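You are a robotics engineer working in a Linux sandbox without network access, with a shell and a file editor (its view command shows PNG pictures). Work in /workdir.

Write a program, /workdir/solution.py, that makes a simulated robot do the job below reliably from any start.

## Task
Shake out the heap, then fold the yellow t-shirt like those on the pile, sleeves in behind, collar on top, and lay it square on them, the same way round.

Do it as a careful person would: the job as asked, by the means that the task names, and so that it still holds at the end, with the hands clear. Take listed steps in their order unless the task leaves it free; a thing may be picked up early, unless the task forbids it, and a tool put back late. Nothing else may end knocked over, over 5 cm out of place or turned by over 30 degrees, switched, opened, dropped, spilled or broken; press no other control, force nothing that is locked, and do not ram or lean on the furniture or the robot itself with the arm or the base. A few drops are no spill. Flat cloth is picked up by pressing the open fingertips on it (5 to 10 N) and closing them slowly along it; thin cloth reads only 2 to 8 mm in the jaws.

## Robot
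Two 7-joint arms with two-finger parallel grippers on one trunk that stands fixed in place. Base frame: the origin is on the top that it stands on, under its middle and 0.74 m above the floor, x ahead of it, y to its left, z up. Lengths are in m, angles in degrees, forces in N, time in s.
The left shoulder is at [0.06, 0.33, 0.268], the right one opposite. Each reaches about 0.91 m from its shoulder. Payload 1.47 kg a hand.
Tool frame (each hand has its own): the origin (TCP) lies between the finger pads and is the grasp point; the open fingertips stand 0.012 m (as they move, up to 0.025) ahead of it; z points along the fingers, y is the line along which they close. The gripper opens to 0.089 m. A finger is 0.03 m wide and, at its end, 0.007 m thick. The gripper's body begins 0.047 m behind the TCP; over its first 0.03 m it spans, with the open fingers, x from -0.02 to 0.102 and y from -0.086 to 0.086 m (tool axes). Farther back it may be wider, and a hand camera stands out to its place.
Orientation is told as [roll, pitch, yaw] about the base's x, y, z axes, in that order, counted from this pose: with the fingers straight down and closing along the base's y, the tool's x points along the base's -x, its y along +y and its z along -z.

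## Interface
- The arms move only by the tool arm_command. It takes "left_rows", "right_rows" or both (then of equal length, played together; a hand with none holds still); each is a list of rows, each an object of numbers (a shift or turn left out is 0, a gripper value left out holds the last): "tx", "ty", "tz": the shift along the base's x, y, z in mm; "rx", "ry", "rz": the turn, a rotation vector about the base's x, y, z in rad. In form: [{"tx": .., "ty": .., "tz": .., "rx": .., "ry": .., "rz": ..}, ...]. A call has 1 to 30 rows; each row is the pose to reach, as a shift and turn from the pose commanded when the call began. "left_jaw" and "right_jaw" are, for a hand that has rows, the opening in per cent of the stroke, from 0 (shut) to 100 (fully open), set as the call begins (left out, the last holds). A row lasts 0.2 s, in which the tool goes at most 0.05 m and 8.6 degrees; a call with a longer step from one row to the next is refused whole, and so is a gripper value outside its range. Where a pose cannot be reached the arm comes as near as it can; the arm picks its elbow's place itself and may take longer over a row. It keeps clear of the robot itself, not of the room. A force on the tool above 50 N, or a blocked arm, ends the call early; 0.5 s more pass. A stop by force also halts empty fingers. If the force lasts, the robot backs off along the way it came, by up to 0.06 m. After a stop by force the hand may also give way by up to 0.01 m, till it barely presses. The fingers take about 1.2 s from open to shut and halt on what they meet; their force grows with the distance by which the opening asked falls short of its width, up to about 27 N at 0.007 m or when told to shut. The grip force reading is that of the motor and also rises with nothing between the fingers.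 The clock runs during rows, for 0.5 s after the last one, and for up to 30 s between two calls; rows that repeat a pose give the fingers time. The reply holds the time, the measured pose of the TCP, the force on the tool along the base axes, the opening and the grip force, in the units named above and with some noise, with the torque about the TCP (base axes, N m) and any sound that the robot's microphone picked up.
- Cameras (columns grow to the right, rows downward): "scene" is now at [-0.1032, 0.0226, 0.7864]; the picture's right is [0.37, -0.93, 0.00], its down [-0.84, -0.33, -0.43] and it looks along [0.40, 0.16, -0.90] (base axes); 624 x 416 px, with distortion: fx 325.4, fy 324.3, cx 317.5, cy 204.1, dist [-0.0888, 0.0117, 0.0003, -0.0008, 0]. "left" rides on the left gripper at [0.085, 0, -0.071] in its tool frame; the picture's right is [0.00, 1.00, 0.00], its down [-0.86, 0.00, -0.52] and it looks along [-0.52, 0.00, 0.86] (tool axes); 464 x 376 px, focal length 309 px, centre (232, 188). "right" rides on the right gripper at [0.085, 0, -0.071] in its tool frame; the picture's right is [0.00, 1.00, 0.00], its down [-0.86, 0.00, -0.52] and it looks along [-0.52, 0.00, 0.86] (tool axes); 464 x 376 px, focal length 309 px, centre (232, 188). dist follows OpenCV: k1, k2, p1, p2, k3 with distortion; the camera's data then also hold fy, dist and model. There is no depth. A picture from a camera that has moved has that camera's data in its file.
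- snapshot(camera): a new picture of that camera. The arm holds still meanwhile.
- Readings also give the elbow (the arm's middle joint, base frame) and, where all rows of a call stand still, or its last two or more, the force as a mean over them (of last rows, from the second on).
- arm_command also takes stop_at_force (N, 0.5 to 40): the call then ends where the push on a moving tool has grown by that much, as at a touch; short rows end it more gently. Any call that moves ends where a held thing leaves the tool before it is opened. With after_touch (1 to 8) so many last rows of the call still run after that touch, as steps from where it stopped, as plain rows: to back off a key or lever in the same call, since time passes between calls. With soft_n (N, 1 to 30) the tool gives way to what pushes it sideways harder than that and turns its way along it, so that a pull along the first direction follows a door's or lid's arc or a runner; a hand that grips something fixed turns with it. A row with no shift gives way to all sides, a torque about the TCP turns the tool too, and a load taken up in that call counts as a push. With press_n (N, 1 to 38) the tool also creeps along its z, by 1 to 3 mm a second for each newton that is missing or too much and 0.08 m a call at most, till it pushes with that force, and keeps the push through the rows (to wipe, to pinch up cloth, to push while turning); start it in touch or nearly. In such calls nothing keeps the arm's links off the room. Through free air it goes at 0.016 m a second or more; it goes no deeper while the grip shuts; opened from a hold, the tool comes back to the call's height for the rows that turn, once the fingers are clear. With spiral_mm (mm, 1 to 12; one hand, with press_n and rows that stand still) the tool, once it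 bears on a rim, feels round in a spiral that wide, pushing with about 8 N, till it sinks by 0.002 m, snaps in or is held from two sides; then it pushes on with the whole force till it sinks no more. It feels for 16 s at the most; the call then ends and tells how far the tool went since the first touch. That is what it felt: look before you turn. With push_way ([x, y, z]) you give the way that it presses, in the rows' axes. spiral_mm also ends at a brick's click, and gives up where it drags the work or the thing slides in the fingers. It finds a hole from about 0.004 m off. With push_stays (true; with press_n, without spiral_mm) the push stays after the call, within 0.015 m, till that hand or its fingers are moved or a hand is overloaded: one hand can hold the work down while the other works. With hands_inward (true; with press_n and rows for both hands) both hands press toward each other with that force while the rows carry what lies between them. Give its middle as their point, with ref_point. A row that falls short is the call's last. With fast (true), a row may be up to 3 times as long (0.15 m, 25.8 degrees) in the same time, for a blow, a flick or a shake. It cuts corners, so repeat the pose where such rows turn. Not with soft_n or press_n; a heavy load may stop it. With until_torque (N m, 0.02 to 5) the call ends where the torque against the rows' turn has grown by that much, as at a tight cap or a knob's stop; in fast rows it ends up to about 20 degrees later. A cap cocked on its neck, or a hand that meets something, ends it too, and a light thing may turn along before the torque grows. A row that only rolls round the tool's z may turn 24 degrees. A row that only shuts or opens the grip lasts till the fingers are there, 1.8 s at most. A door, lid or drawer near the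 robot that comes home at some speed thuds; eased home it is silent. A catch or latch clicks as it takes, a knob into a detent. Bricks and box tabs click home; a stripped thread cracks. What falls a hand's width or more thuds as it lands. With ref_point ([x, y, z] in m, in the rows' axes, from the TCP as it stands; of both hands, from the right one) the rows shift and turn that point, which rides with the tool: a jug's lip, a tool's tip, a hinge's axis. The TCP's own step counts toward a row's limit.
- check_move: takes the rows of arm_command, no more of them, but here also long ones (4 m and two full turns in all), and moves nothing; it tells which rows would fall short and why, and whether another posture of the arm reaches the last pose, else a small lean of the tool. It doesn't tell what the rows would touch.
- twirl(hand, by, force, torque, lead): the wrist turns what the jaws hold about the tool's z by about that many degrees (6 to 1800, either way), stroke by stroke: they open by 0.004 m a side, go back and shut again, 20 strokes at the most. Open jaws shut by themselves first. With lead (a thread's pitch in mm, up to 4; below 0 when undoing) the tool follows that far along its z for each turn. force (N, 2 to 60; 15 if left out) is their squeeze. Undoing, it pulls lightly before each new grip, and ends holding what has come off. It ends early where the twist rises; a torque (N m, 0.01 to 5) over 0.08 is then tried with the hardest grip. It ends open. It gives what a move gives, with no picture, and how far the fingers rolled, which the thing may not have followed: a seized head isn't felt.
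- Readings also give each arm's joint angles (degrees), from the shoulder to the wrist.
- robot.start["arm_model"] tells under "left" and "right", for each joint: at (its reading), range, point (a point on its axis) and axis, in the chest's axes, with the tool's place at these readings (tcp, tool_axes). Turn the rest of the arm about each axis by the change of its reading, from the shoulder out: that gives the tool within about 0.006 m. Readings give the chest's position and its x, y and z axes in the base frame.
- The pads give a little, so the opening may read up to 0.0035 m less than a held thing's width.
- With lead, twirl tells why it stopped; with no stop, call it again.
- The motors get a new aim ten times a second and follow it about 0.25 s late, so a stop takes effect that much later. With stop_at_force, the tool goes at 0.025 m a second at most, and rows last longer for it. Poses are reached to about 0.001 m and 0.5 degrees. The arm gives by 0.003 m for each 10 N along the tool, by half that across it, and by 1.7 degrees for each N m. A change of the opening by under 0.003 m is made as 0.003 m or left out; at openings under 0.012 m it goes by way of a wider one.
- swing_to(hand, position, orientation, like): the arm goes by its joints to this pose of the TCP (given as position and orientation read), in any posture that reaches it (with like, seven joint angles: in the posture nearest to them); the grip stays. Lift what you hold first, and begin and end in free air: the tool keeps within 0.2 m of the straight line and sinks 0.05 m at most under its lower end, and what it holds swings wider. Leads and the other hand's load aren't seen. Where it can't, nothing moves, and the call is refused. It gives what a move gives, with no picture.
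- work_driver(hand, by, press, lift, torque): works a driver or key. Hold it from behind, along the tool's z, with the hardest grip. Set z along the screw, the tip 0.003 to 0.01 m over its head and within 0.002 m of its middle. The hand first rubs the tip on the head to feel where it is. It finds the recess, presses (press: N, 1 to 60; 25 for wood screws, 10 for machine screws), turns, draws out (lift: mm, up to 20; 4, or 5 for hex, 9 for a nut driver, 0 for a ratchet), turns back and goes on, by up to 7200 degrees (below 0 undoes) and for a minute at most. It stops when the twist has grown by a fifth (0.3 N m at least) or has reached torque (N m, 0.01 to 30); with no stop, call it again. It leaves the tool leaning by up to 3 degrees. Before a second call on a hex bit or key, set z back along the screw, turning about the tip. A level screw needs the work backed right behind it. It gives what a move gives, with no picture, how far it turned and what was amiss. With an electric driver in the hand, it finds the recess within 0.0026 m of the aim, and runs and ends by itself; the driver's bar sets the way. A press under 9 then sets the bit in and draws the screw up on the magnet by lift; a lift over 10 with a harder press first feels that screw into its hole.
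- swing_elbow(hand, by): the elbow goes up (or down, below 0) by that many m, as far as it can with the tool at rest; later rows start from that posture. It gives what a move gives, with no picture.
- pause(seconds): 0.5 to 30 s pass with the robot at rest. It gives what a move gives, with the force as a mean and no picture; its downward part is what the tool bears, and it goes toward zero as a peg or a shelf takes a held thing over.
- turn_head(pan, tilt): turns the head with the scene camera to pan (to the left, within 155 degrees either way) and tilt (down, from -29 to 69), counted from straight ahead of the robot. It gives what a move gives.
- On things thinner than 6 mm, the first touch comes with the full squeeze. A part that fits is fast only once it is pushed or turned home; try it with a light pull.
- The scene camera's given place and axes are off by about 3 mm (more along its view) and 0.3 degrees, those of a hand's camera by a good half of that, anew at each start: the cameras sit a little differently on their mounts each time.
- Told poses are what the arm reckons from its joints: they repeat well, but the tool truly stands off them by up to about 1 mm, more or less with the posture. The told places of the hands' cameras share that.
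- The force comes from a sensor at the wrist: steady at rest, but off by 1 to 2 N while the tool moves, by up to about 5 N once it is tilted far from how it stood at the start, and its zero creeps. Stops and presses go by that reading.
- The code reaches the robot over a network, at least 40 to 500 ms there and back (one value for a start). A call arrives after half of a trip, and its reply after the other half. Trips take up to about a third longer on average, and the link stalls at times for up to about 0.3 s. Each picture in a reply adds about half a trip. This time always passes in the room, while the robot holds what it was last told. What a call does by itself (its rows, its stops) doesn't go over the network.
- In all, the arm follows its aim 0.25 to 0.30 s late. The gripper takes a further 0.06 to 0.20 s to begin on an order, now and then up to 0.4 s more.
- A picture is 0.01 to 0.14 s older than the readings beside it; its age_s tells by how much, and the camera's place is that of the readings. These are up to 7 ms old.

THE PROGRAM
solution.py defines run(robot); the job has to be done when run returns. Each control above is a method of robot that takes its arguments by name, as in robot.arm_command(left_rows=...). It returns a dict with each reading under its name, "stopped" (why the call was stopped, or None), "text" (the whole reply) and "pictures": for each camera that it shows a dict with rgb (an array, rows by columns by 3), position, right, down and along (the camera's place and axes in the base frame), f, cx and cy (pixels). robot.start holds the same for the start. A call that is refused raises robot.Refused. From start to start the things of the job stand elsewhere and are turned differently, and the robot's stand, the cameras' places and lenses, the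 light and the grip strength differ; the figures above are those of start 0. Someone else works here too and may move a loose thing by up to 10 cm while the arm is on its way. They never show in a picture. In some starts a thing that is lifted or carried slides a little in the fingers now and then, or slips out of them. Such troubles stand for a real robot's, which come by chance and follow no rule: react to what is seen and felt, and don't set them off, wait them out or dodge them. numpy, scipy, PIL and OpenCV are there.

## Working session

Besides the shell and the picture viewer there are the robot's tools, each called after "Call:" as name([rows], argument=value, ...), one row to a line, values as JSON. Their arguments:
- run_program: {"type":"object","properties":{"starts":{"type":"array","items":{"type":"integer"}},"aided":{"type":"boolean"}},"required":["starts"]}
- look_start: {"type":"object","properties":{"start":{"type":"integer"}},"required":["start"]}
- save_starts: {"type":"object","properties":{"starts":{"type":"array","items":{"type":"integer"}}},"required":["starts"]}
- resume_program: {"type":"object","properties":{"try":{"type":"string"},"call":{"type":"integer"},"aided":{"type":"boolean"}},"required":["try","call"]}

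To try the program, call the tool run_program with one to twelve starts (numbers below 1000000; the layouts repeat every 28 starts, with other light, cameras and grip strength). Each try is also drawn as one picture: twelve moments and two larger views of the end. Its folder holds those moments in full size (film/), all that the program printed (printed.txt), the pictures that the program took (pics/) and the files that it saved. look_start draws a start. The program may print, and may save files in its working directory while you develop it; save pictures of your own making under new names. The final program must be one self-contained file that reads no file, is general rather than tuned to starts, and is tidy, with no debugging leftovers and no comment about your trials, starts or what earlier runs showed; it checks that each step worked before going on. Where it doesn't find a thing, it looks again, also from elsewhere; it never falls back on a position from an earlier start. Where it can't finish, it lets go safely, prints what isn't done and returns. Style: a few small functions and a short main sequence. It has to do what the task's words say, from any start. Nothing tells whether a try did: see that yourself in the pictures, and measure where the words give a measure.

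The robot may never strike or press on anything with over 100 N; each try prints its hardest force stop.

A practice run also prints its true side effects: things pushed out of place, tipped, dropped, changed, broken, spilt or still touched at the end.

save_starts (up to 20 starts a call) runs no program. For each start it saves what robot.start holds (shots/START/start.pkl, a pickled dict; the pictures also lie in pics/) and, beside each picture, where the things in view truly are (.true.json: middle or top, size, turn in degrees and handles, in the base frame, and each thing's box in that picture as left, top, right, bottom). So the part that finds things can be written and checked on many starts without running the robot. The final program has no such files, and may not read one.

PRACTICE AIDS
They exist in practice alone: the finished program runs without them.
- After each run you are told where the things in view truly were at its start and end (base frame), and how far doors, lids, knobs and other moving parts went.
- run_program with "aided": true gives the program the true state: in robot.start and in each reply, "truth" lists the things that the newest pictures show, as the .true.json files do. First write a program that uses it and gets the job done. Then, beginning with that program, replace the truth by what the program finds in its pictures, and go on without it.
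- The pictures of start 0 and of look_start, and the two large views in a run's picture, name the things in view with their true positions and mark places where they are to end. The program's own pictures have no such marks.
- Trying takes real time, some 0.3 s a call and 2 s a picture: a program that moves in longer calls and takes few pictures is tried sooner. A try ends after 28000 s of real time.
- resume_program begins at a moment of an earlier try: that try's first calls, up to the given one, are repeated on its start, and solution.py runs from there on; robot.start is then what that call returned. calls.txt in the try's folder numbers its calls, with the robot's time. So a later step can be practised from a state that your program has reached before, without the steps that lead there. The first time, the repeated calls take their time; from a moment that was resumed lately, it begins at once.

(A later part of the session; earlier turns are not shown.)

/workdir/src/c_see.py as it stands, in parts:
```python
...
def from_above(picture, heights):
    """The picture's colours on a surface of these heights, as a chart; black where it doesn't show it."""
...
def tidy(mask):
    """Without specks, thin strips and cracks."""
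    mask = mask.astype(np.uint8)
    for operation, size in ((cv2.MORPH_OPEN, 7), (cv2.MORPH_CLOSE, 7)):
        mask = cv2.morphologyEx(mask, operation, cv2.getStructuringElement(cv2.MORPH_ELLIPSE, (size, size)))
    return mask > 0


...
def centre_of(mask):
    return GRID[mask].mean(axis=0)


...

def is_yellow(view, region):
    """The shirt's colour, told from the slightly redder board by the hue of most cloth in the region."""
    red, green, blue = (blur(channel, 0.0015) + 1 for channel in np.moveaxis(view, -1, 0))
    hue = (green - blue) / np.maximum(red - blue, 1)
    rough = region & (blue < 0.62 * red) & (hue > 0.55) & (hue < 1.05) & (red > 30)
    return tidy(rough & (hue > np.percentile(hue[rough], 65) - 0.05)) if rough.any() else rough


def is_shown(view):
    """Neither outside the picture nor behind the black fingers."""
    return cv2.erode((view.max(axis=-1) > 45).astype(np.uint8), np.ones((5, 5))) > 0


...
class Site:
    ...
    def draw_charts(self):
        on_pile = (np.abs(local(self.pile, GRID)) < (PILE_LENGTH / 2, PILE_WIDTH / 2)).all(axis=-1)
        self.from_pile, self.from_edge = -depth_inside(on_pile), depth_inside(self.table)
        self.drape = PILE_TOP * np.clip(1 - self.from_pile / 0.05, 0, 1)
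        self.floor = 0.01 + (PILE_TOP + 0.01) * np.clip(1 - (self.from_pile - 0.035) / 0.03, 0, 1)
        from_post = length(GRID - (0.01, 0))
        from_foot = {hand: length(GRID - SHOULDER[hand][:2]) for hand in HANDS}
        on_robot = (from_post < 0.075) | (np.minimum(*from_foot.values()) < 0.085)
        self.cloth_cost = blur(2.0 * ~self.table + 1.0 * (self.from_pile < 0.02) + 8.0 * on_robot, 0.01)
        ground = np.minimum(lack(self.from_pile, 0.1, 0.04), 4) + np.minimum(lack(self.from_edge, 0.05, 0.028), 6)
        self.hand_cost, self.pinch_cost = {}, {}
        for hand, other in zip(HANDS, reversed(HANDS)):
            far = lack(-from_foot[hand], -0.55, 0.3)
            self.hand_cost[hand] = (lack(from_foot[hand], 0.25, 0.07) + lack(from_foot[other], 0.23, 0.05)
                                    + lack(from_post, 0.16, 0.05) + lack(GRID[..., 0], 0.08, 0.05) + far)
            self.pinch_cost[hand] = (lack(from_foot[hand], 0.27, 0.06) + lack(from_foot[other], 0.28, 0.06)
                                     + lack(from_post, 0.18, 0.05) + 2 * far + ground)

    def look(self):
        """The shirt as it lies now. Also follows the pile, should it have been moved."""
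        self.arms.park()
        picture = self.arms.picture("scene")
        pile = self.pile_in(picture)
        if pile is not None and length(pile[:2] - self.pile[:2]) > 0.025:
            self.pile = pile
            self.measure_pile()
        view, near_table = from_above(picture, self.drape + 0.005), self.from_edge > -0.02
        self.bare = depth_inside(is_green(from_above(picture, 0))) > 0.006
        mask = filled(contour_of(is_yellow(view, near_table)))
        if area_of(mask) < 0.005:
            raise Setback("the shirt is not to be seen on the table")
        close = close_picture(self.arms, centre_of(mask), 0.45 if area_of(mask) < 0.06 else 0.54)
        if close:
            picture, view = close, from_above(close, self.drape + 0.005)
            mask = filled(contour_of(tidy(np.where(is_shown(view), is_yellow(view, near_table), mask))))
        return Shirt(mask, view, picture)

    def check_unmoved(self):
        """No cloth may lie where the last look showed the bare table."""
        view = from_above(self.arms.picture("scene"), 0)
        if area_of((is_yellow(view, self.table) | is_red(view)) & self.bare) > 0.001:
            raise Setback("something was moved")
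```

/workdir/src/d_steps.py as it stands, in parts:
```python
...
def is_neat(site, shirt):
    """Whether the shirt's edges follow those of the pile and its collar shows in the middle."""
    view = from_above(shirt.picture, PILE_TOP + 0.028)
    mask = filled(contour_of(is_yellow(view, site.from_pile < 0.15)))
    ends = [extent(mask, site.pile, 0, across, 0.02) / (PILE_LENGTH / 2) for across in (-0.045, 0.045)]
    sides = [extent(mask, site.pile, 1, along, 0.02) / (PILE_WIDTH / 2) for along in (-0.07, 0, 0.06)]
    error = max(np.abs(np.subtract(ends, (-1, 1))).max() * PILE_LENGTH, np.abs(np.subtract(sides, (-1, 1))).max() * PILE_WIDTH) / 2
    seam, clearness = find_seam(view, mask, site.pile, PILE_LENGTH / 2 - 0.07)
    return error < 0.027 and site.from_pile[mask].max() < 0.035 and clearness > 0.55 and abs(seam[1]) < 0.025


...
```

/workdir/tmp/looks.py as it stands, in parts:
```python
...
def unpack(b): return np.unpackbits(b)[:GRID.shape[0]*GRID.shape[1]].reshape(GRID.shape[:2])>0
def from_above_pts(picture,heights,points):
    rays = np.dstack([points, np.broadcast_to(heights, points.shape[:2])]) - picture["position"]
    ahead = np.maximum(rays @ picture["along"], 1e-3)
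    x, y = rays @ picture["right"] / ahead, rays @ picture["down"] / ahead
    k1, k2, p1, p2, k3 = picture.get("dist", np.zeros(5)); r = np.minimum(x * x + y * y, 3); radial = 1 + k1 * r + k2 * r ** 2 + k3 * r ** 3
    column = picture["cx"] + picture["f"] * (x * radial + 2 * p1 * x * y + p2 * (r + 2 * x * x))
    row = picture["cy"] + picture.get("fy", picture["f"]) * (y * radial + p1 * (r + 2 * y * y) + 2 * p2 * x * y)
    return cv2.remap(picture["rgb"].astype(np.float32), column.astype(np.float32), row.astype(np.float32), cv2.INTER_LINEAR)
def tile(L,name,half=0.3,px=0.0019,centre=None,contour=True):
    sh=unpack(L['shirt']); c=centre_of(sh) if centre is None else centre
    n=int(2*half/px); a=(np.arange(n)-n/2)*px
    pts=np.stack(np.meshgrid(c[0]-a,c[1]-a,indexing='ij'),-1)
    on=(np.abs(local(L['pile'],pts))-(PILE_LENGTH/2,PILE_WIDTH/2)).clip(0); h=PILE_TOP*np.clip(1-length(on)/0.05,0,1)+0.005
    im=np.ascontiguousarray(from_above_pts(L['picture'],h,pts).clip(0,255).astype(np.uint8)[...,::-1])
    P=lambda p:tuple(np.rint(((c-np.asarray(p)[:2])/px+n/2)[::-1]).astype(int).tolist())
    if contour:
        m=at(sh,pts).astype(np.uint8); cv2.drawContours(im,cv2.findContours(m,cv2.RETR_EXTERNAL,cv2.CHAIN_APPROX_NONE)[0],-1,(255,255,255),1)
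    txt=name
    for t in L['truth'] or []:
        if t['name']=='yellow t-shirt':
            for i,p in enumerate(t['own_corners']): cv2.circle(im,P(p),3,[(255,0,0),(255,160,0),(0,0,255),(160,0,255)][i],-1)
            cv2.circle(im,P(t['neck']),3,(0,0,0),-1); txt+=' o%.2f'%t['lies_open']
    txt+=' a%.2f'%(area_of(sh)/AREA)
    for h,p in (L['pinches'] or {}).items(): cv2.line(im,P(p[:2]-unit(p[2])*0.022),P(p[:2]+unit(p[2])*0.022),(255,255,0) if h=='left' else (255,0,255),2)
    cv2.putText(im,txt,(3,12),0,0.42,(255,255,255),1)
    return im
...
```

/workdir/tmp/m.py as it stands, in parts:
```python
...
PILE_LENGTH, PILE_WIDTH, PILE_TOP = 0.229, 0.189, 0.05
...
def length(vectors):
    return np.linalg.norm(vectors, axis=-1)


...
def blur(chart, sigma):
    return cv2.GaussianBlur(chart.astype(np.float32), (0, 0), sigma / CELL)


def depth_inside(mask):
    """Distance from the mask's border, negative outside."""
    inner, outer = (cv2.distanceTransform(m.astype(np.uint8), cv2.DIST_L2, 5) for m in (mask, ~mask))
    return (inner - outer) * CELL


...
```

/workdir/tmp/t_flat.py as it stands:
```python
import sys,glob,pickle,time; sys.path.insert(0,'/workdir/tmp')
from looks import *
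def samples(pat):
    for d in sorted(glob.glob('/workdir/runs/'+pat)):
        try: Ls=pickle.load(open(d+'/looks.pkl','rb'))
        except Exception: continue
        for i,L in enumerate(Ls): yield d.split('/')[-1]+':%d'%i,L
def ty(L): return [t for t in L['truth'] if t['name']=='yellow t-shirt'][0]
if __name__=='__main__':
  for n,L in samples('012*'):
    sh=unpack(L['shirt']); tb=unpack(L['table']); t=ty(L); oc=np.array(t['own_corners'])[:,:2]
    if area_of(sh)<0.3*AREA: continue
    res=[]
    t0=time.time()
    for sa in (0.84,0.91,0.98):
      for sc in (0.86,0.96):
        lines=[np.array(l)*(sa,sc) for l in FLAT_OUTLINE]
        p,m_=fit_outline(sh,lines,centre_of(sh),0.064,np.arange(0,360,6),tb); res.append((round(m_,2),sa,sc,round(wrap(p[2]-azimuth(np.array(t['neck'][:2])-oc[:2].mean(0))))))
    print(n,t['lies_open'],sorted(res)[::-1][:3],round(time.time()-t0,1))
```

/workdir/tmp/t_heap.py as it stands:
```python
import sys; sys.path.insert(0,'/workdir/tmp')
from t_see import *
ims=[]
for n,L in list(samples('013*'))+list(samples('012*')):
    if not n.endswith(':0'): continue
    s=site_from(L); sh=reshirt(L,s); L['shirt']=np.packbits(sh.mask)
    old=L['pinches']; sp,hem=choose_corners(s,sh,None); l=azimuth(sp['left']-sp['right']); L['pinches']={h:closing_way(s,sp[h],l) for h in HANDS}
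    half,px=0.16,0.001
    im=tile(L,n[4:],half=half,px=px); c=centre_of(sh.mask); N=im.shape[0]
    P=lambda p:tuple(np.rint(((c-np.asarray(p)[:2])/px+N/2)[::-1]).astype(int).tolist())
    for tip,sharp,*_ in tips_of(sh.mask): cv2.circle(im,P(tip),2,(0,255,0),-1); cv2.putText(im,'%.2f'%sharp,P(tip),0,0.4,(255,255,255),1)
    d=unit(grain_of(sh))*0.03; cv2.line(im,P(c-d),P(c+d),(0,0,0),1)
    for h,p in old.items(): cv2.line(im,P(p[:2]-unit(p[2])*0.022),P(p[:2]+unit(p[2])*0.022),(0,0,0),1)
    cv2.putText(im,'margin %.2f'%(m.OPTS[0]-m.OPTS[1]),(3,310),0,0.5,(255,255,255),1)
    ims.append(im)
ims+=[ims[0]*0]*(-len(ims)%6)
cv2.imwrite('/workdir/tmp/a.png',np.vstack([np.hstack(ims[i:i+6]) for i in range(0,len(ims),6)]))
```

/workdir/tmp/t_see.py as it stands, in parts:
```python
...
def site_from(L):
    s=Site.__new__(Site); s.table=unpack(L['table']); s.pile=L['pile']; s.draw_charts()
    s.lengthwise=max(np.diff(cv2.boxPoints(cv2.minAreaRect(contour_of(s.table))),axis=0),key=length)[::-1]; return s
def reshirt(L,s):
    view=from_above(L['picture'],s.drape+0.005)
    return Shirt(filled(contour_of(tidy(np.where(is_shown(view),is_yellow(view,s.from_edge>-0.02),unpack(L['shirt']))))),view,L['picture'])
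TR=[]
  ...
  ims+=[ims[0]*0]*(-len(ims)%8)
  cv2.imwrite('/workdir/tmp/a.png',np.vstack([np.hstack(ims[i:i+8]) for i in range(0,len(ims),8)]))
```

Call:
run_program(starts=[124,125,126,127,128,129,130,131,132,133,134,135], aided=true)

```text
start 124: the program ran to its end; ended at 20 s after 11 calls; force stops 0; side effects: none; picture: runs/017_start124/film.png
truly, at the start (base frame, m): yellow t-shirt middle [0.288, 0.046, 0.028], its own corners (two of the hem, then the upper outer ends) [[0.34, 0.007, 0.002], [0.345, 0.099, 0.002], [0.326, 0.135, 0.001], [0.299, -0.046, 0.001]], the middle of its top edge [0.202, 0.102, 0.002], 21% lying open; folded red t-shirt middle [0.521, 0.14, 0.039], turned 43.0 degrees; folded blue t-shirt middle [0.521, 0.154, 0.018], turned 41.0 degrees; bamboo board middle [0.519, 0.147, 0.004], turned 42.0 degrees
truly, at the end (base frame, m): yellow t-shirt middle [0.288, 0.046, 0.028], its own corners (two of the hem, then the upper outer ends) [[0.34, 0.007, 0.002], [0.345, 0.099, 0.002], [0.326, 0.135, 0.001], [0.299, -0.046, 0.001]], the middle of its top edge [0.202, 0.102, 0.002], 21% lying open
pile [  0.523   0.139 134.   ] err [0.002 0.001] -1.0

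start 125: the program ran to its end; ended at 27 s after 11 calls; force stops 0; side effects: none; picture: runs/017_start125/film.png
truly, at the start (base frame, m): yellow t-shirt middle [0.161, 0.086, 0.028], its own corners (two of the hem, then the upper outer ends) [[0.182, 0.024, 0.002], [0.238, 0.097, 0.002], [0.243, 0.138, 0.001], [0.118, 0.004, 0.001]], the middle of its top edge [0.122, 0.181, 0.002], 21% lying open; folded red t-shirt middle [0.477, 0.183, 0.039], turned 46.0 degrees; folded blue t-shirt middle [0.475, 0.196, 0.018], turned 44.0 degrees; bamboo board middle [0.475, 0.19, 0.004], turned 45.0 degrees
truly, at the end (base frame, m): yellow t-shirt middle [0.161, 0.086, 0.028], its own corners (two of the hem, then the upper outer ends) [[0.182, 0.024, 0.002], [0.238, 0.097, 0.002], [0.243, 0.138, 0.001], [0.118, 0.004, 0.001]], the middle of its top edge [0.122, 0.181, 0.002], 21% lying open
pile [  0.48    0.181 136.   ] err [0.004 0.001] 0.0

start 126: the program ran to its end; ended at 25 s after 11 calls; force stops 0; side effects: none; picture: runs/017_start126/film.png
truly, at the start (base frame, m): yellow t-shirt middle [0.365, 0.04, 0.028], its own corners (two of the hem, then the upper outer ends) [[0.416, -0.001, 0.002], [0.424, 0.091, 0.002], [0.407, 0.128, 0.001], [0.373, -0.053, 0.001]], the middle of its top edge [0.281, 0.099, 0.002], 21% lying open; folded red t-shirt middle [0.597, 0.171, 0.039], turned 46.0 degrees; folded blue t-shirt middle [0.595, 0.184, 0.018], turned 43.0 degrees; bamboo board middle [0.595, 0.178, 0.004], turned 45.0 degrees
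truly, at the end (base frame, m): yellow t-shirt middle [0.365, 0.04, 0.028], its own corners (two of the hem, then the upper outer ends) [[0.416, -0.001, 0.002], [0.424, 0.091, 0.002], [0.407, 0.128, 0.001], [0.373, -0.053, 0.001]], the middle of its top edge [0.281, 0.099, 0.002], 21% lying open
pile [  0.6     0.169 136.   ] err [0.003 0.001] 0.0

start 127: the program ran to its end; ended at 22 s after 11 calls; force stops 0; side effects: none; picture: runs/017_start127/film.png
truly, at the start (base frame, m): yellow t-shirt middle [0.321, 0.035, 0.028], its own corners (two of the hem, then the upper outer ends) [[0.338, -0.029, 0.002], [0.398, 0.04, 0.002], [0.406, 0.08, 0.001], [0.273, -0.045, 0.001]], the middle of its top edge [0.288, 0.131, 0.002], 21% lying open; folded red t-shirt middle [0.567, 0.201, 0.039], turned 53.0 degrees; folded blue t-shirt middle [0.559, 0.211, 0.018], turned 50.0 degrees; bamboo board middle [0.564, 0.208, 0.004], turned 52.0 degrees
truly, at the end (base frame, m): yellow t-shirt middle [0.321, 0.035, 0.028], its own corners (two of the hem, then the upper outer ends) [[0.338, -0.029, 0.002], [0.398, 0.04, 0.002], [0.406, 0.08, 0.001], [0.273, -0.045, 0.001]], the middle of its top edge [0.288, 0.131, 0.002], 21% lying open
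pile [  0.573   0.199 143.   ] err [0.006 0.002] 0.0

start 128: the program ran to its end; ended at 24 s after 11 calls; force stops 0; side effects: none; picture: runs/017_start128/film.png
truly, at the start (base frame, m): yellow t-shirt middle [0.48, 0.184, 0.028], its own corners (two of the hem, then the upper outer ends) [[0.545, 0.172, 0.002], [0.508, 0.256, 0.002], [0.475, 0.28, 0.001], [0.532, 0.106, 0.001]], the middle of its top edge [0.379, 0.194, 0.002], 20% lying open; folded red t-shirt middle [0.511, 0.462, 0.039], turned 93.0 degrees; folded blue t-shirt middle [0.498, 0.467, 0.018], turned 91.0 degrees; bamboo board middle [0.504, 0.465, 0.004], turned 92.0 degrees
truly, at the end (base frame, m): yellow t-shirt middle [0.48, 0.184, 0.028], its own corners (two of the hem, then the upper outer ends) [[0.545, 0.172, 0.002], [0.508, 0.256, 0.002], [0.475, 0.28, 0.001], [0.532, 0.106, 0.001]], the middle of its top edge [0.379, 0.194, 0.002], 20% lying open
pile [  0.514   0.463 184.5  ] err [0.003 0.   ] -1.5

start 129: the program ran to its end; ended at 20 s after 11 calls; force stops 0; side effects: none; picture: runs/017_start129/film.png
truly, at the start (base frame, m): yellow t-shirt middle [0.394, 0.033, 0.028], its own corners (two of the hem, then the upper outer ends) [[0.417, -0.028, 0.002], [0.47, 0.047, 0.002], [0.473, 0.088, 0.001], [0.355, -0.052, 0.001]], the middle of its top edge [0.35, 0.125, 0.002], 20% lying open; folded red t-shirt middle [0.616, 0.203, 0.039], turned 76.0 degrees; folded blue t-shirt middle [0.611, 0.215, 0.018], turned 74.0 degrees; bamboo board middle [0.611, 0.208, 0.004], turned 75.0 degrees
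truly, at the end (base frame, m): yellow t-shirt middle [0.394, 0.033, 0.028], its own corners (two of the hem, then the upper outer ends) [[0.417, -0.028, 0.002], [0.47, 0.047, 0.002], [0.473, 0.088, 0.001], [0.355, -0.052, 0.001]], the middle of its top edge [0.35, 0.125, 0.002], 20% lying open
pile [  0.619   0.204 167.   ] err [0.003 0.001] -1.0

start 130: the program ran to its end; ended at 21 s after 11 calls; force stops 0; side effects: none; picture: runs/017_start130/film.png
truly, at the start (base frame, m): yellow t-shirt middle [0.305, 0.151, 0.028], its own corners (two of the hem, then the upper outer ends) [[0.344, 0.098, 0.002], [0.375, 0.185, 0.002], [0.367, 0.225, 0.001], [0.29, 0.058, 0.001]], the middle of its top edge [0.239, 0.228, 0.002], 20% lying open; folded red t-shirt middle [0.573, 0.233, 0.039], turned 27.0 degrees; folded blue t-shirt middle [0.575, 0.244, 0.018], turned 25.0 degrees; bamboo board middle [0.573, 0.24, 0.004], turned 26.0 degrees
truly, at the end (base frame, m): yellow t-shirt middle [0.305, 0.151, 0.028], its own corners (two of the hem, then the upper outer ends) [[0.344, 0.098, 0.002], [0.375, 0.185, 0.002], [0.367, 0.225, 0.001], [0.29, 0.058, 0.001]], the middle of its top edge [0.239, 0.228, 0.002], 20% lying open
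pile [  0.576   0.23  118.   ] err [0.004 0.001] -1.0

start 131: the program ran to its end; ended at 24 s after 11 calls; force stops 0; side effects: none; picture: runs/017_start131/film.png
truly, at the start (base frame, m): yellow t-shirt middle [0.131, 0.019, 0.028], its own corners (two of the hem, then the upper outer ends) [[0.184, -0.021, 0.002], [0.189, 0.071, 0.002], [0.17, 0.107, 0.001], [0.143, -0.074, 0.001]], the middle of its top edge [0.046, 0.074, 0.002], 21% lying open; folded red t-shirt middle [0.361, 0.139, 0.039], turned 37.0 degrees; folded blue t-shirt middle [0.365, 0.156, 0.018], turned 35.0 degrees; bamboo board middle [0.359, 0.146, 0.004], turned 36.0 degrees
truly, at the end (base frame, m): yellow t-shirt middle [0.131, 0.019, 0.028], its own corners (two of the hem, then the upper outer ends) [[0.184, -0.021, 0.002], [0.189, 0.071, 0.002], [0.17, 0.107, 0.001], [0.143, -0.074, 0.001]], the middle of its top edge [0.046, 0.074, 0.002], 21% lying open
pile [  0.364   0.136 129.   ] err [0.004 0.001] -2.0

start 132: the program ran to its end; ended at 21 s after 11 calls; force stops 0; side effects: none; picture: runs/017_start132/film.png
truly, at the start (base frame, m): yellow t-shirt middle [0.484, -0.093, 0.028], its own corners (two of the hem, then the upper outer ends) [[0.545, -0.119, 0.002], [0.527, -0.029, 0.002], [0.5, 0.002, 0.001], [0.518, -0.18, 0.001]], the middle of its top edge [0.388, -0.061, 0.002], 20% lying open; folded red t-shirt middle [0.524, 0.258, 0.039], turned 84.0 degrees; folded blue t-shirt middle [0.515, 0.272, 0.018], turned 81.0 degrees; bamboo board middle [0.518, 0.262, 0.004], turned 82.0 degrees
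truly, at the end (base frame, m): yellow t-shirt middle [0.484, -0.093, 0.028], its own corners (two of the hem, then the upper outer ends) [[0.545, -0.119, 0.002], [0.527, -0.029, 0.002], [0.5, 0.002, 0.001], [0.518, -0.18, 0.001]], the middle of its top edge [0.388, -0.061, 0.002], 20% lying open
pile [  0.524   0.261 173.5  ] err [0.    0.003] 0.5

start 133: the program ran to its end; ended at 23 s after 11 calls; force stops 0; side effects: none; picture: runs/017_start133/film.png
truly, at the start (base frame, m): yellow t-shirt middle [0.36, 0.02, 0.028], its own corners (two of the hem, then the upper outer ends) [[0.37, -0.044, 0.002], [0.437, 0.018, 0.002], [0.449, 0.057, 0.001], [0.303, -0.054, 0.001]], the middle of its top edge [0.336, 0.12, 0.002], 20% lying open; folded red t-shirt middle [0.56, 0.171, 0.039], turned 33.0 degrees; folded blue t-shirt middle [0.563, 0.186, 0.018], turned 30.0 degrees; bamboo board middle [0.559, 0.179, 0.004], turned 32.0 degrees
truly, at the end (base frame, m): yellow t-shirt middle [0.36, 0.02, 0.028], its own corners (two of the hem, then the upper outer ends) [[0.37, -0.044, 0.002], [0.437, 0.018, 0.002], [0.449, 0.057, 0.001], [0.303, -0.054, 0.001]], the middle of its top edge [0.336, 0.12, 0.002], 20% lying open
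pile [  0.563   0.168 124.5  ] err [0.004 0.001] -1.5

start 134: the program ran to its end; ended at 23 s after 11 calls; force stops 0; side effects: none; picture: runs/017_start134/film.png
truly, at the start (base frame, m): yellow t-shirt middle [0.255, -0.014, 0.028], its own corners (two of the hem, then the upper outer ends) [[0.292, -0.068, 0.002], [0.325, 0.017, 0.002], [0.319, 0.058, 0.001], [0.237, -0.106, 0.001]], the middle of its top edge [0.19, 0.065, 0.002], 21% lying open; folded red t-shirt middle [0.464, 0.116, 0.039], turned 23.0 degrees; folded blue t-shirt middle [0.465, 0.125, 0.018], turned 20.0 degrees; bamboo board middle [0.464, 0.124, 0.004], turned 22.0 degrees
truly, at the end (base frame, m): yellow t-shirt middle [0.255, -0.014, 0.028], its own corners (two of the hem, then the upper outer ends) [[0.292, -0.068, 0.002], [0.325, 0.017, 0.002], [0.319, 0.058, 0.001], [0.237, -0.106, 0.001]], the middle of its top edge [0.19, 0.065, 0.002], 21% lying open
pile [  0.465   0.114 114.   ] err [ 0.002 -0.   ] -1.0

start 135: the program ran to its end; ended at 20 s after 11 calls; force stops 0; side effects: none; picture: runs/017_start135/film.png
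truly, at the start (base frame, m): yellow t-shirt middle [0.5, -0.009, 0.028], its own corners (two of the hem, then the upper outer ends) [[0.563, -0.026, 0.002], [0.534, 0.061, 0.002], [0.503, 0.088, 0.001], [0.545, -0.091, 0.001]], the middle of its top edge [0.4, 0.01, 0.002], 20% lying open; folded red t-shirt middle [0.516, 0.275, 0.039], turned 81.0 degrees; folded blue t-shirt middle [0.507, 0.29, 0.018], turned 78.0 degrees; bamboo board middle [0.51, 0.28, 0.004], turned 79.0 degrees
truly, at the end (base frame, m): yellow t-shirt middle [0.5, -0.009, 0.028], its own corners (two of the hem, then the upper outer ends) [[0.563, -0.026, 0.002], [0.534, 0.061, 0.002], [0.503, 0.088, 0.001], [0.545, -0.091, 0.001]], the middle of its top edge [0.4, 0.01, 0.002], 20% lying open
pile [  0.519   0.275 171.5  ] err [0.003 0.001] -0.5
```

Call:
run_program(starts=[136,137,138,139,140,166,157], aided=true)

```text
start 136: the program ran to its end; ended at 22 s after 11 calls; force stops 0; side effects: none; picture: runs/018_start136/film.png
truly, at the start (base frame, m): yellow t-shirt middle [0.315, 0.013, 0.028], its own corners (two of the hem, then the upper outer ends) [[0.354, -0.039, 0.002], [0.385, 0.048, 0.002], [0.377, 0.088, 0.001], [0.3, -0.079, 0.001]], the middle of its top edge [0.248, 0.09, 0.002], 21% lying open; folded red t-shirt middle [0.453, 0.214, 0.039], turned 45.0 degrees; folded blue t-shirt middle [0.452, 0.228, 0.018], turned 42.0 degrees; bamboo board middle [0.451, 0.221, 0.004], turned 43.0 degrees
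truly, at the end (base frame, m): yellow t-shirt middle [0.315, 0.013, 0.028], its own corners (two of the hem, then the upper outer ends) [[0.354, -0.039, 0.002], [0.385, 0.048, 0.002], [0.377, 0.088, 0.001], [0.3, -0.079, 0.001]], the middle of its top edge [0.248, 0.09, 0.002], 21% lying open
pile [  0.457   0.213 135.5  ] err [0.004 0.002] -0.5

start 137: the program ran to its end; ended at 27 s after 11 calls; force stops 0; side effects: none; picture: runs/018_start137/film.png
truly, at the start (base frame, m): yellow t-shirt middle [0.187, 0.019, 0.028], its own corners (two of the hem, then the upper outer ends) [[0.23, -0.03, 0.002], [0.254, 0.058, 0.002], [0.243, 0.098, 0.001], [0.179, -0.074, 0.001]], the middle of its top edge [0.115, 0.092, 0.002], 20% lying open; folded red t-shirt middle [0.441, 0.168, 0.039], turned 71.0 degrees; folded blue t-shirt middle [0.436, 0.181, 0.018], turned 68.0 degrees; bamboo board middle [0.436, 0.174, 0.004], turned 70.0 degrees
truly, at the end (base frame, m): yellow t-shirt middle [0.187, 0.019, 0.028], its own corners (two of the hem, then the upper outer ends) [[0.23, -0.03, 0.002], [0.254, 0.058, 0.002], [0.243, 0.098, 0.001], [0.179, -0.074, 0.001]], the middle of its top edge [0.115, 0.092, 0.002], 20% lying open
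pile [  0.444   0.164 162.   ] err [ 0.004 -0.002] -1.0

start 138: the program ran to its end; ended at 27 s after 11 calls; force stops 0; side effects: none; picture: runs/018_start138/film.png
truly, at the start (base frame, m): yellow t-shirt middle [0.214, -0.011, 0.028], its own corners (two of the hem, then the upper outer ends) [[0.243, -0.069, 0.002], [0.288, 0.011, 0.002], [0.288, 0.051, 0.003], [0.183, -0.099, 0.001]], the middle of its top edge [0.161, 0.077, 0.002], 21% lying open; folded red t-shirt middle [0.355, 0.147, 0.039], turned 51.0 degrees; folded blue t-shirt middle [0.347, 0.159, 0.018], turned 49.0 degrees; bamboo board middle [0.352, 0.154, 0.004], turned 50.0 degrees
truly, at the end (base frame, m): yellow t-shirt middle [0.214, -0.011, 0.028], its own corners (two of the hem, then the upper outer ends) [[0.243, -0.069, 0.002], [0.288, 0.011, 0.002], [0.288, 0.051, 0.003], [0.183, -0.099, 0.001]], the middle of its top edge [0.161, 0.077, 0.002], 21% lying open
pile [  0.358   0.146 141.5  ] err [0.003 0.001] -0.5

start 139: the program ran to its end; ended at 22 s after 11 calls; force stops 0; side effects: none; picture: runs/018_start139/film.png
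truly, at the start (base frame, m): yellow t-shirt middle [0.413, -0.088, 0.028], its own corners (two of the hem, then the upper outer ends) [[0.464, -0.13, 0.002], [0.473, -0.038, 0.002], [0.456, -0.001, 0.001], [0.421, -0.181, 0.001]], the middle of its top edge [0.33, -0.029, 0.002], 20% lying open; folded red t-shirt middle [0.466, 0.262, 0.039], turned 66.0 degrees; folded blue t-shirt middle [0.461, 0.268, 0.018], turned 64.0 degrees; bamboo board middle [0.461, 0.268, 0.004], turned 65.0 degrees
truly, at the end (base frame, m): yellow t-shirt middle [0.413, -0.088, 0.028], its own corners (two of the hem, then the upper outer ends) [[0.464, -0.13, 0.002], [0.473, -0.038, 0.002], [0.456, -0.001, 0.001], [0.421, -0.181, 0.001]], the middle of its top edge [0.33, -0.029, 0.002], 20% lying open
pile [  0.47    0.262 157.   ] err [0.004 0.002] -1.0

start 140: the program ran to its end; ended at 26 s after 11 calls; force stops 0; side effects: none; picture: runs/018_start140/film.png
truly, at the start (base frame, m): yellow t-shirt middle [0.213, 0.093, 0.028], its own corners (two of the hem, then the upper outer ends) [[0.227, 0.029, 0.002], [0.291, 0.095, 0.002], [0.3, 0.135, 0.001], [0.162, 0.015, 0.001]], the middle of its top edge [0.184, 0.19, 0.002], 20% lying open; folded red t-shirt middle [0.451, 0.178, 0.039], turned 49.0 degrees; folded blue t-shirt middle [0.446, 0.191, 0.018], turned 46.0 degrees; bamboo board middle [0.449, 0.185, 0.004], turned 48.0 degrees
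truly, at the end (base frame, m): yellow t-shirt middle [0.213, 0.093, 0.028], its own corners (two of the hem, then the upper outer ends) [[0.227, 0.029, 0.002], [0.291, 0.095, 0.002], [0.3, 0.135, 0.001], [0.162, 0.015, 0.001]], the middle of its top edge [0.184, 0.19, 0.002], 20% lying open
pile [  0.458   0.173 139.5  ] err [0.008 0.001] -0.5

start 166: the program ran to its end; ended at 22 s after 11 calls; force stops 0; side effects: none; picture: runs/018_start166/film.png
truly, at the start (base frame, m): yellow t-shirt middle [0.214, -0.011, 0.028], its own corners (two of the hem, then the upper outer ends) [[0.243, -0.069, 0.002], [0.288, 0.011, 0.002], [0.288, 0.051, 0.003], [0.183, -0.099, 0.001]], the middle of its top edge [0.161, 0.077, 0.002], 21% lying open; folded red t-shirt middle [0.355, 0.147, 0.039], turned 51.0 degrees; folded blue t-shirt middle [0.347, 0.159, 0.018], turned 49.0 degrees; bamboo board middle [0.352, 0.154, 0.004], turned 50.0 degrees
truly, at the end (base frame, m): yellow t-shirt middle [0.214, -0.011, 0.028], its own corners (two of the hem, then the upper outer ends) [[0.243, -0.069, 0.002], [0.288, 0.011, 0.002], [0.288, 0.051, 0.003], [0.183, -0.099, 0.001]], the middle of its top edge [0.161, 0.077, 0.002], 21% lying open
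pile [  0.359   0.146 142.   ] err [0.004 0.001] -1.0

start 157: the program ran to its end; ended at 20 s after 11 calls; force stops 0; side effects: none; picture: runs/018_start157/film.png
truly, at the start (base frame, m): yellow t-shirt middle [0.394, 0.033, 0.028], its own corners (two of the hem, then the upper outer ends) [[0.417, -0.028, 0.002], [0.47, 0.047, 0.002], [0.473, 0.088, 0.001], [0.355, -0.052, 0.001]], the middle of its top edge [0.35, 0.125, 0.002], 20% lying open; folded red t-shirt middle [0.616, 0.203, 0.039], turned 76.0 degrees; folded blue t-shirt middle [0.611, 0.215, 0.018], turned 74.0 degrees; bamboo board middle [0.611, 0.208, 0.004], turned 75.0 degrees
truly, at the end (base frame, m): yellow t-shirt middle [0.394, 0.033, 0.028], its own corners (two of the hem, then the upper outer ends) [[0.417, -0.028, 0.002], [0.47, 0.047, 0.002], [0.473, 0.088, 0.001], [0.355, -0.052, 0.001]], the middle of its top edge [0.35, 0.125, 0.002], 20% lying open
pile [  0.62    0.201 167.   ] err [ 0.004 -0.001] -1.0
```

```bash
cd /workdir && python3 - <<'EOF'
p='tmp/t_heap.py'; s=open(p).read()
s=s.replace("list(samples('013*'))+list(samples('012*'))","samples('01[678]*')").replace("old.items()","(old or {}).items()").replace("px=0.16,0.001","px=0.15,0.00125").replace("%6","%8").replace("i+6","i+8").replace("len(ims),6","len(ims),8").replace("(3,310)","(3,230)")
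open(p,'w').write(s)
EOF
python3 tmp/t_heap.py
```

```text
(no output)
```

View /workdir/tmp/a.png

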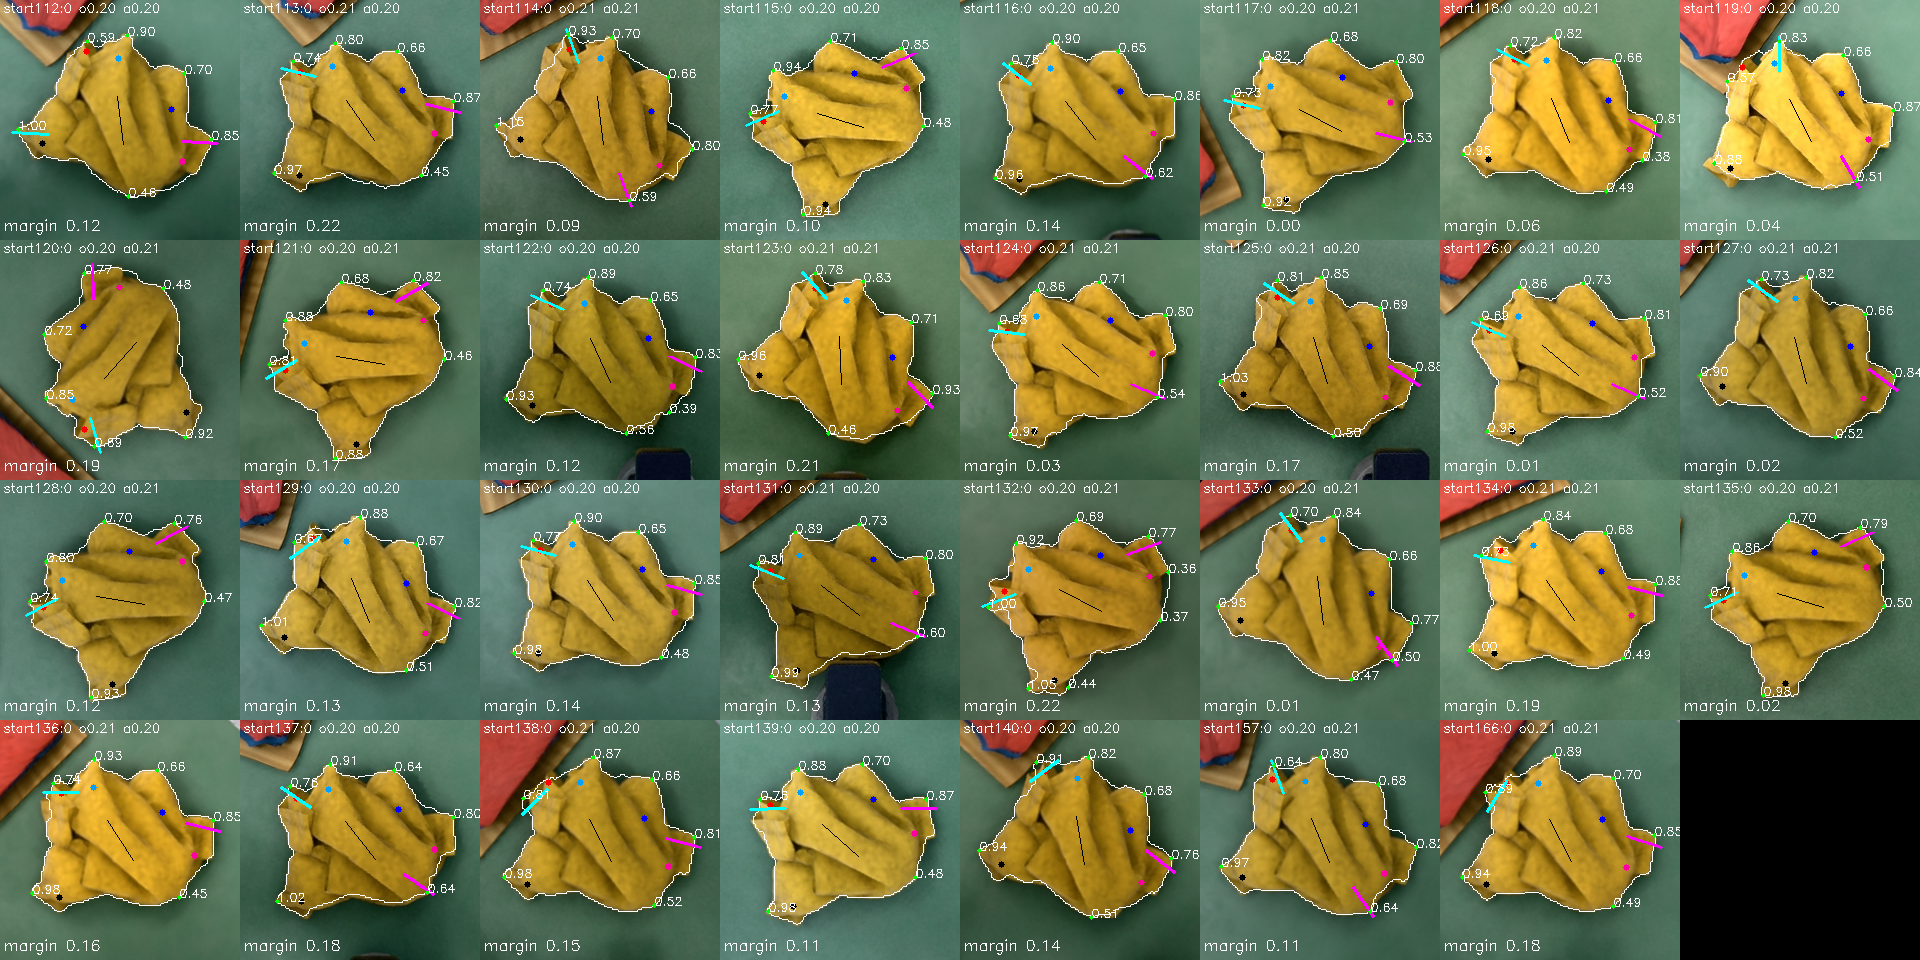

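```bash
cd /workdir && cat > tmp/t_col.py <<'EOF'
import sys; sys.path.insert(0,'/workdir/tmp')
from t_see import *
rows=[]
for n,L in list(samples('01[678]*'))+list(samples('013_start26')):
    if not any(k in n for k in ('138','166','140','119','114','132','start26:0')): continue
    c=centre_of(unpack(L['shirt']))+(0.04,0.03); px=0.0012; N=260; a=(np.arange(N)-N/2)*px
    pts=np.stack(np.meshgrid(c[0]-a,c[1]-a,indexing='ij'),-1)
    v=from_above_pts(L['picture'],0.008,pts); r,g,b=[cv2.GaussianBlur(x,(0,0),1)+1 for x in np.moveaxis(v,-1,0)]
    hue=(g-b)/np.maximum(r-b,1); sat=b/r; gr=g/r
    cm=lambda x,lo,hi:cv2.applyColorMap((np.clip((x-lo)/(hi-lo),0,1)*255).astype(np.uint8),cv2.COLORMAP_TURBO)
    im=np.ascontiguousarray(v.clip(0,255).astype(np.uint8)[...,::-1]); cv2.putText(im,n,(3,12),0,0.45,(255,255,255),1)
    rows.append(np.vstack([im,cm(hue,0.4,0.9),cm(sat,0,0.6),cm(gr,0.6,0.9)]))
cv2.imwrite('/workdir/tmp/a.png',np.hstack(rows))
EOF
python3 tmp/t_col.py
```

```text
(no output)
```

View /workdir/tmp/a.png

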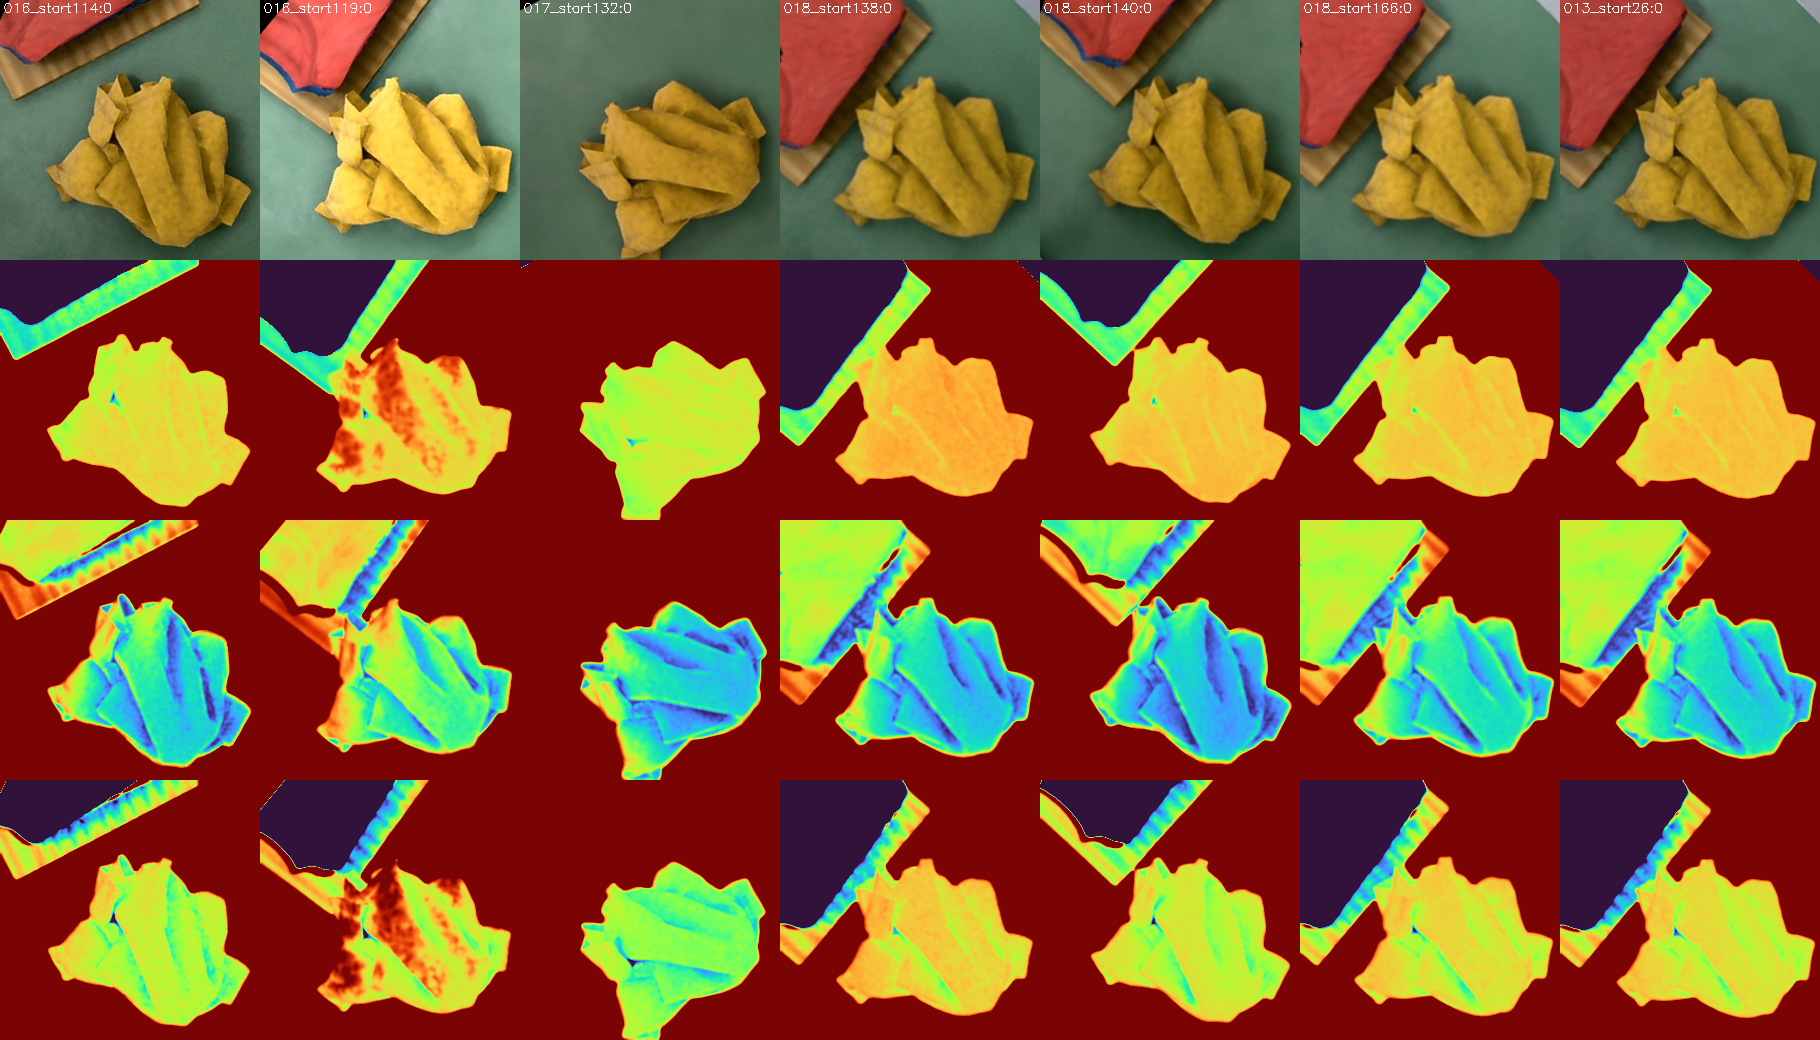

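```bash
cd /workdir && python3 - <<'EOF'
p='src/c_see.py'; s=open(p).read()
a=s.index('def is_yellow'); b=s.index('def is_shown')
s=s[:a]+'''def is_yellow(view, site):
    """The shirt's colour. The board under the pile is a little redder, or else darker, than most of the cloth."""
    red, green, blue = (blur(channel, 0.0015) + 1 for channel in np.moveaxis(view, -1, 0))
    hue = (green - blue) / np.maximum(red - blue, 1)
    rough = (site.from_edge > -0.02) & (blue < 0.68 * red) & (hue > 0.55) & (hue < 1.05) & (red > 30)
    core = depth_inside(rough) > 0.015
    if not core.any():
        return core
    like_cloth = (hue > np.percentile(hue[core], 30) - 0.04) & (red > 0.68 * np.median(red[core]))
    return tidy(rough & (like_cloth | (np.abs(site.from_pile - 0.005) > 0.035)))


'''+s[b:]
s=s.replace('''        view, near_table = from_above(picture, self.drape + 0.005), self.from_edge > -0.02
''','''        view = from_above(picture, self.drape + 0.005)
''').replace("is_yellow(view, near_table)","is_yellow(view, self)").replace("is_yellow(view, self.table)","is_yellow(view, self)")
s=s.replace("self.drape = PILE_TOP * np.clip(1 - self.from_pile / 0.05, 0, 1)","self.drape = PILE_TOP * np.clip(1 - self.from_pile / 0.04, 0, 1)")
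open(p,'w').write(s)
p='src/d_steps.py'; s=open(p).read()
s=s.replace("is_yellow(view, site.from_pile < 0.15)","is_yellow(view, site)")
open(p,'w').write(s)
p='tmp/t_see.py'; s=open(p).read()
s=s.replace("is_yellow(view,s.from_edge>-0.02)","is_yellow(view,s)")
open(p,'w').write(s)
p='tmp/looks.py'; s=open(p).read()
s=s.replace("length(on)/0.05","length(on)/0.04")
open(p,'w').write(s)
EOF
bash tmp/build.sh dev; python3 tmp/t_heap.py
```

```text
905 solution.py
```

View /workdir/tmp/a.png

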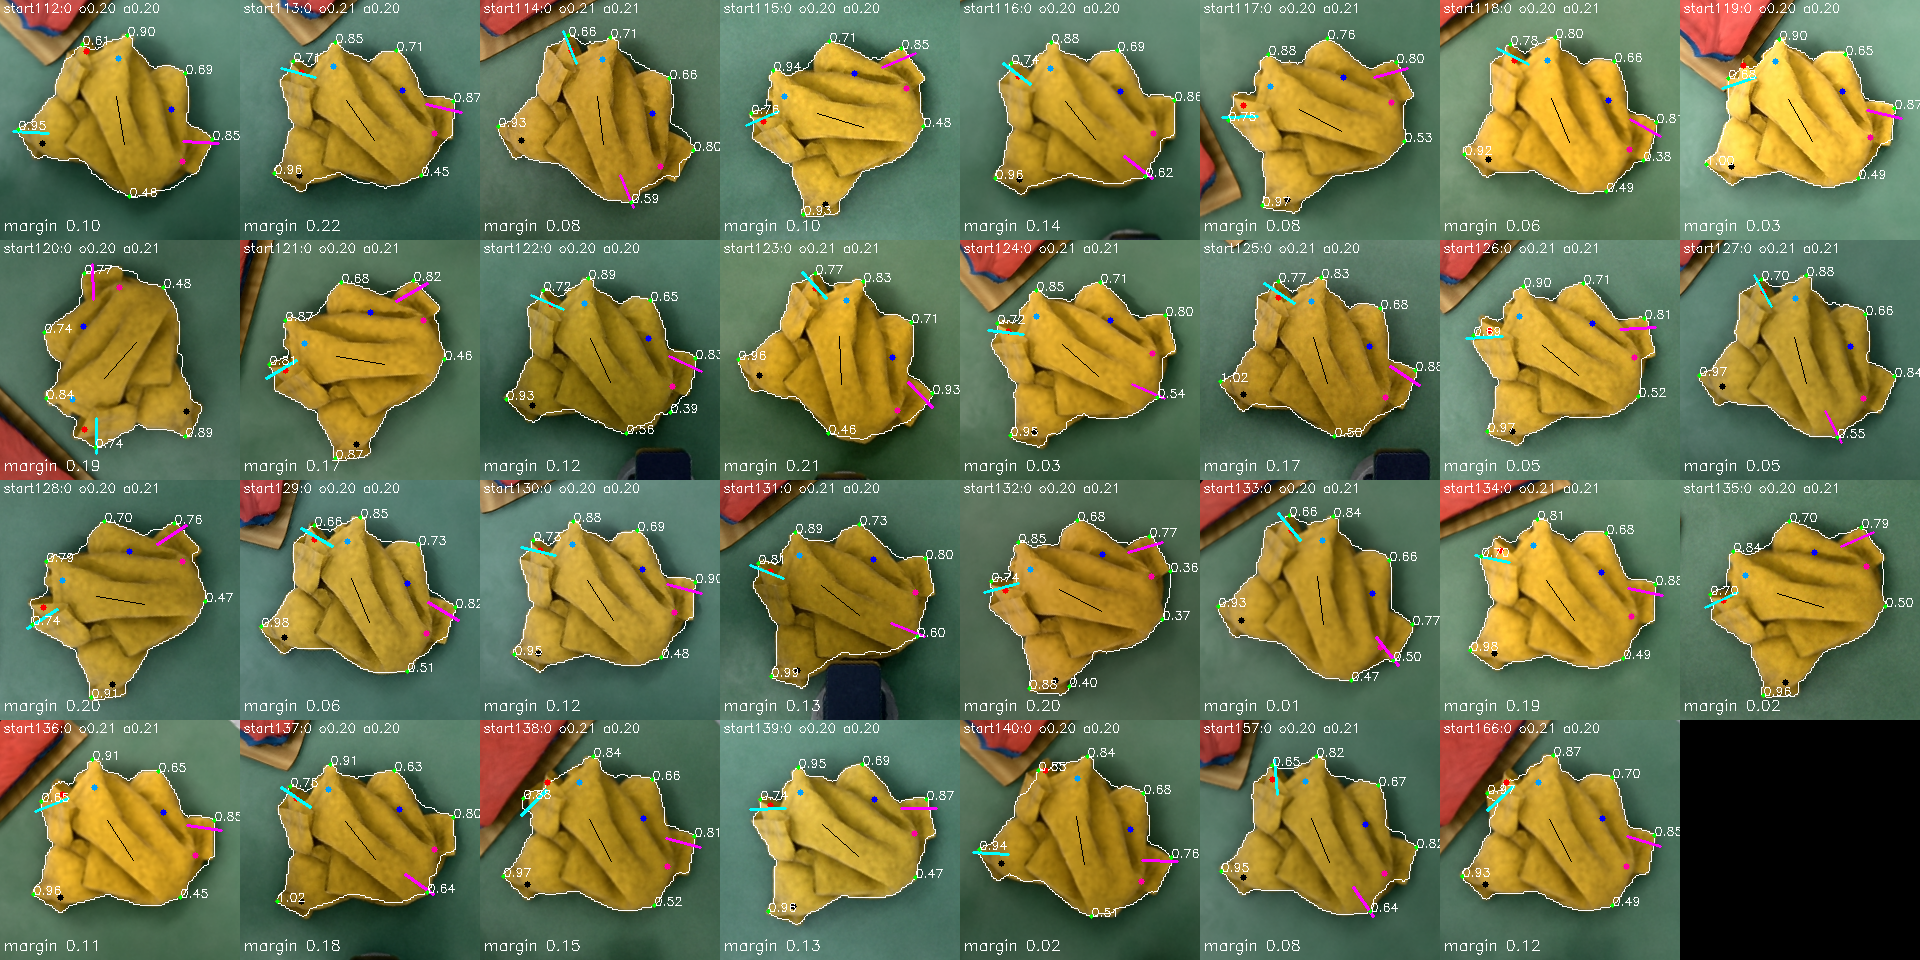

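```bash
cd /workdir && cat > tmp/t_tab.py <<'EOF'
import sys; sys.path.insert(0,'/workdir/tmp')
from t_see import *
ims=[]
for n,L in samples('01[678]*'):
    if not any(k in n for k in ('114','116','137','157','132','120')): continue
    s=site_from(L); v=from_above(L['picture'],s.drape+0.005); im=v.clip(0,255).astype(np.uint8)[...,::-1].copy()
    for mk,col in ((s.table,(255,0,0)),(is_shown(v),(0,0,255)),(is_yellow(v,s),(255,255,255))):
        cv2.drawContours(im,cv2.findContours(mk.astype(np.uint8),cv2.RETR_LIST,cv2.CHAIN_APPROX_NONE)[0],-1,col,1)
    ims.append(np.ascontiguousarray(im[::-1,::-1])[:,30:660])
cv2.imwrite('/workdir/tmp/a.png',np.vstack([np.hstack(ims[:3]),np.hstack(ims[3:])]))
EOF
python3 tmp/t_tab.py
```

```text
(no output)
```

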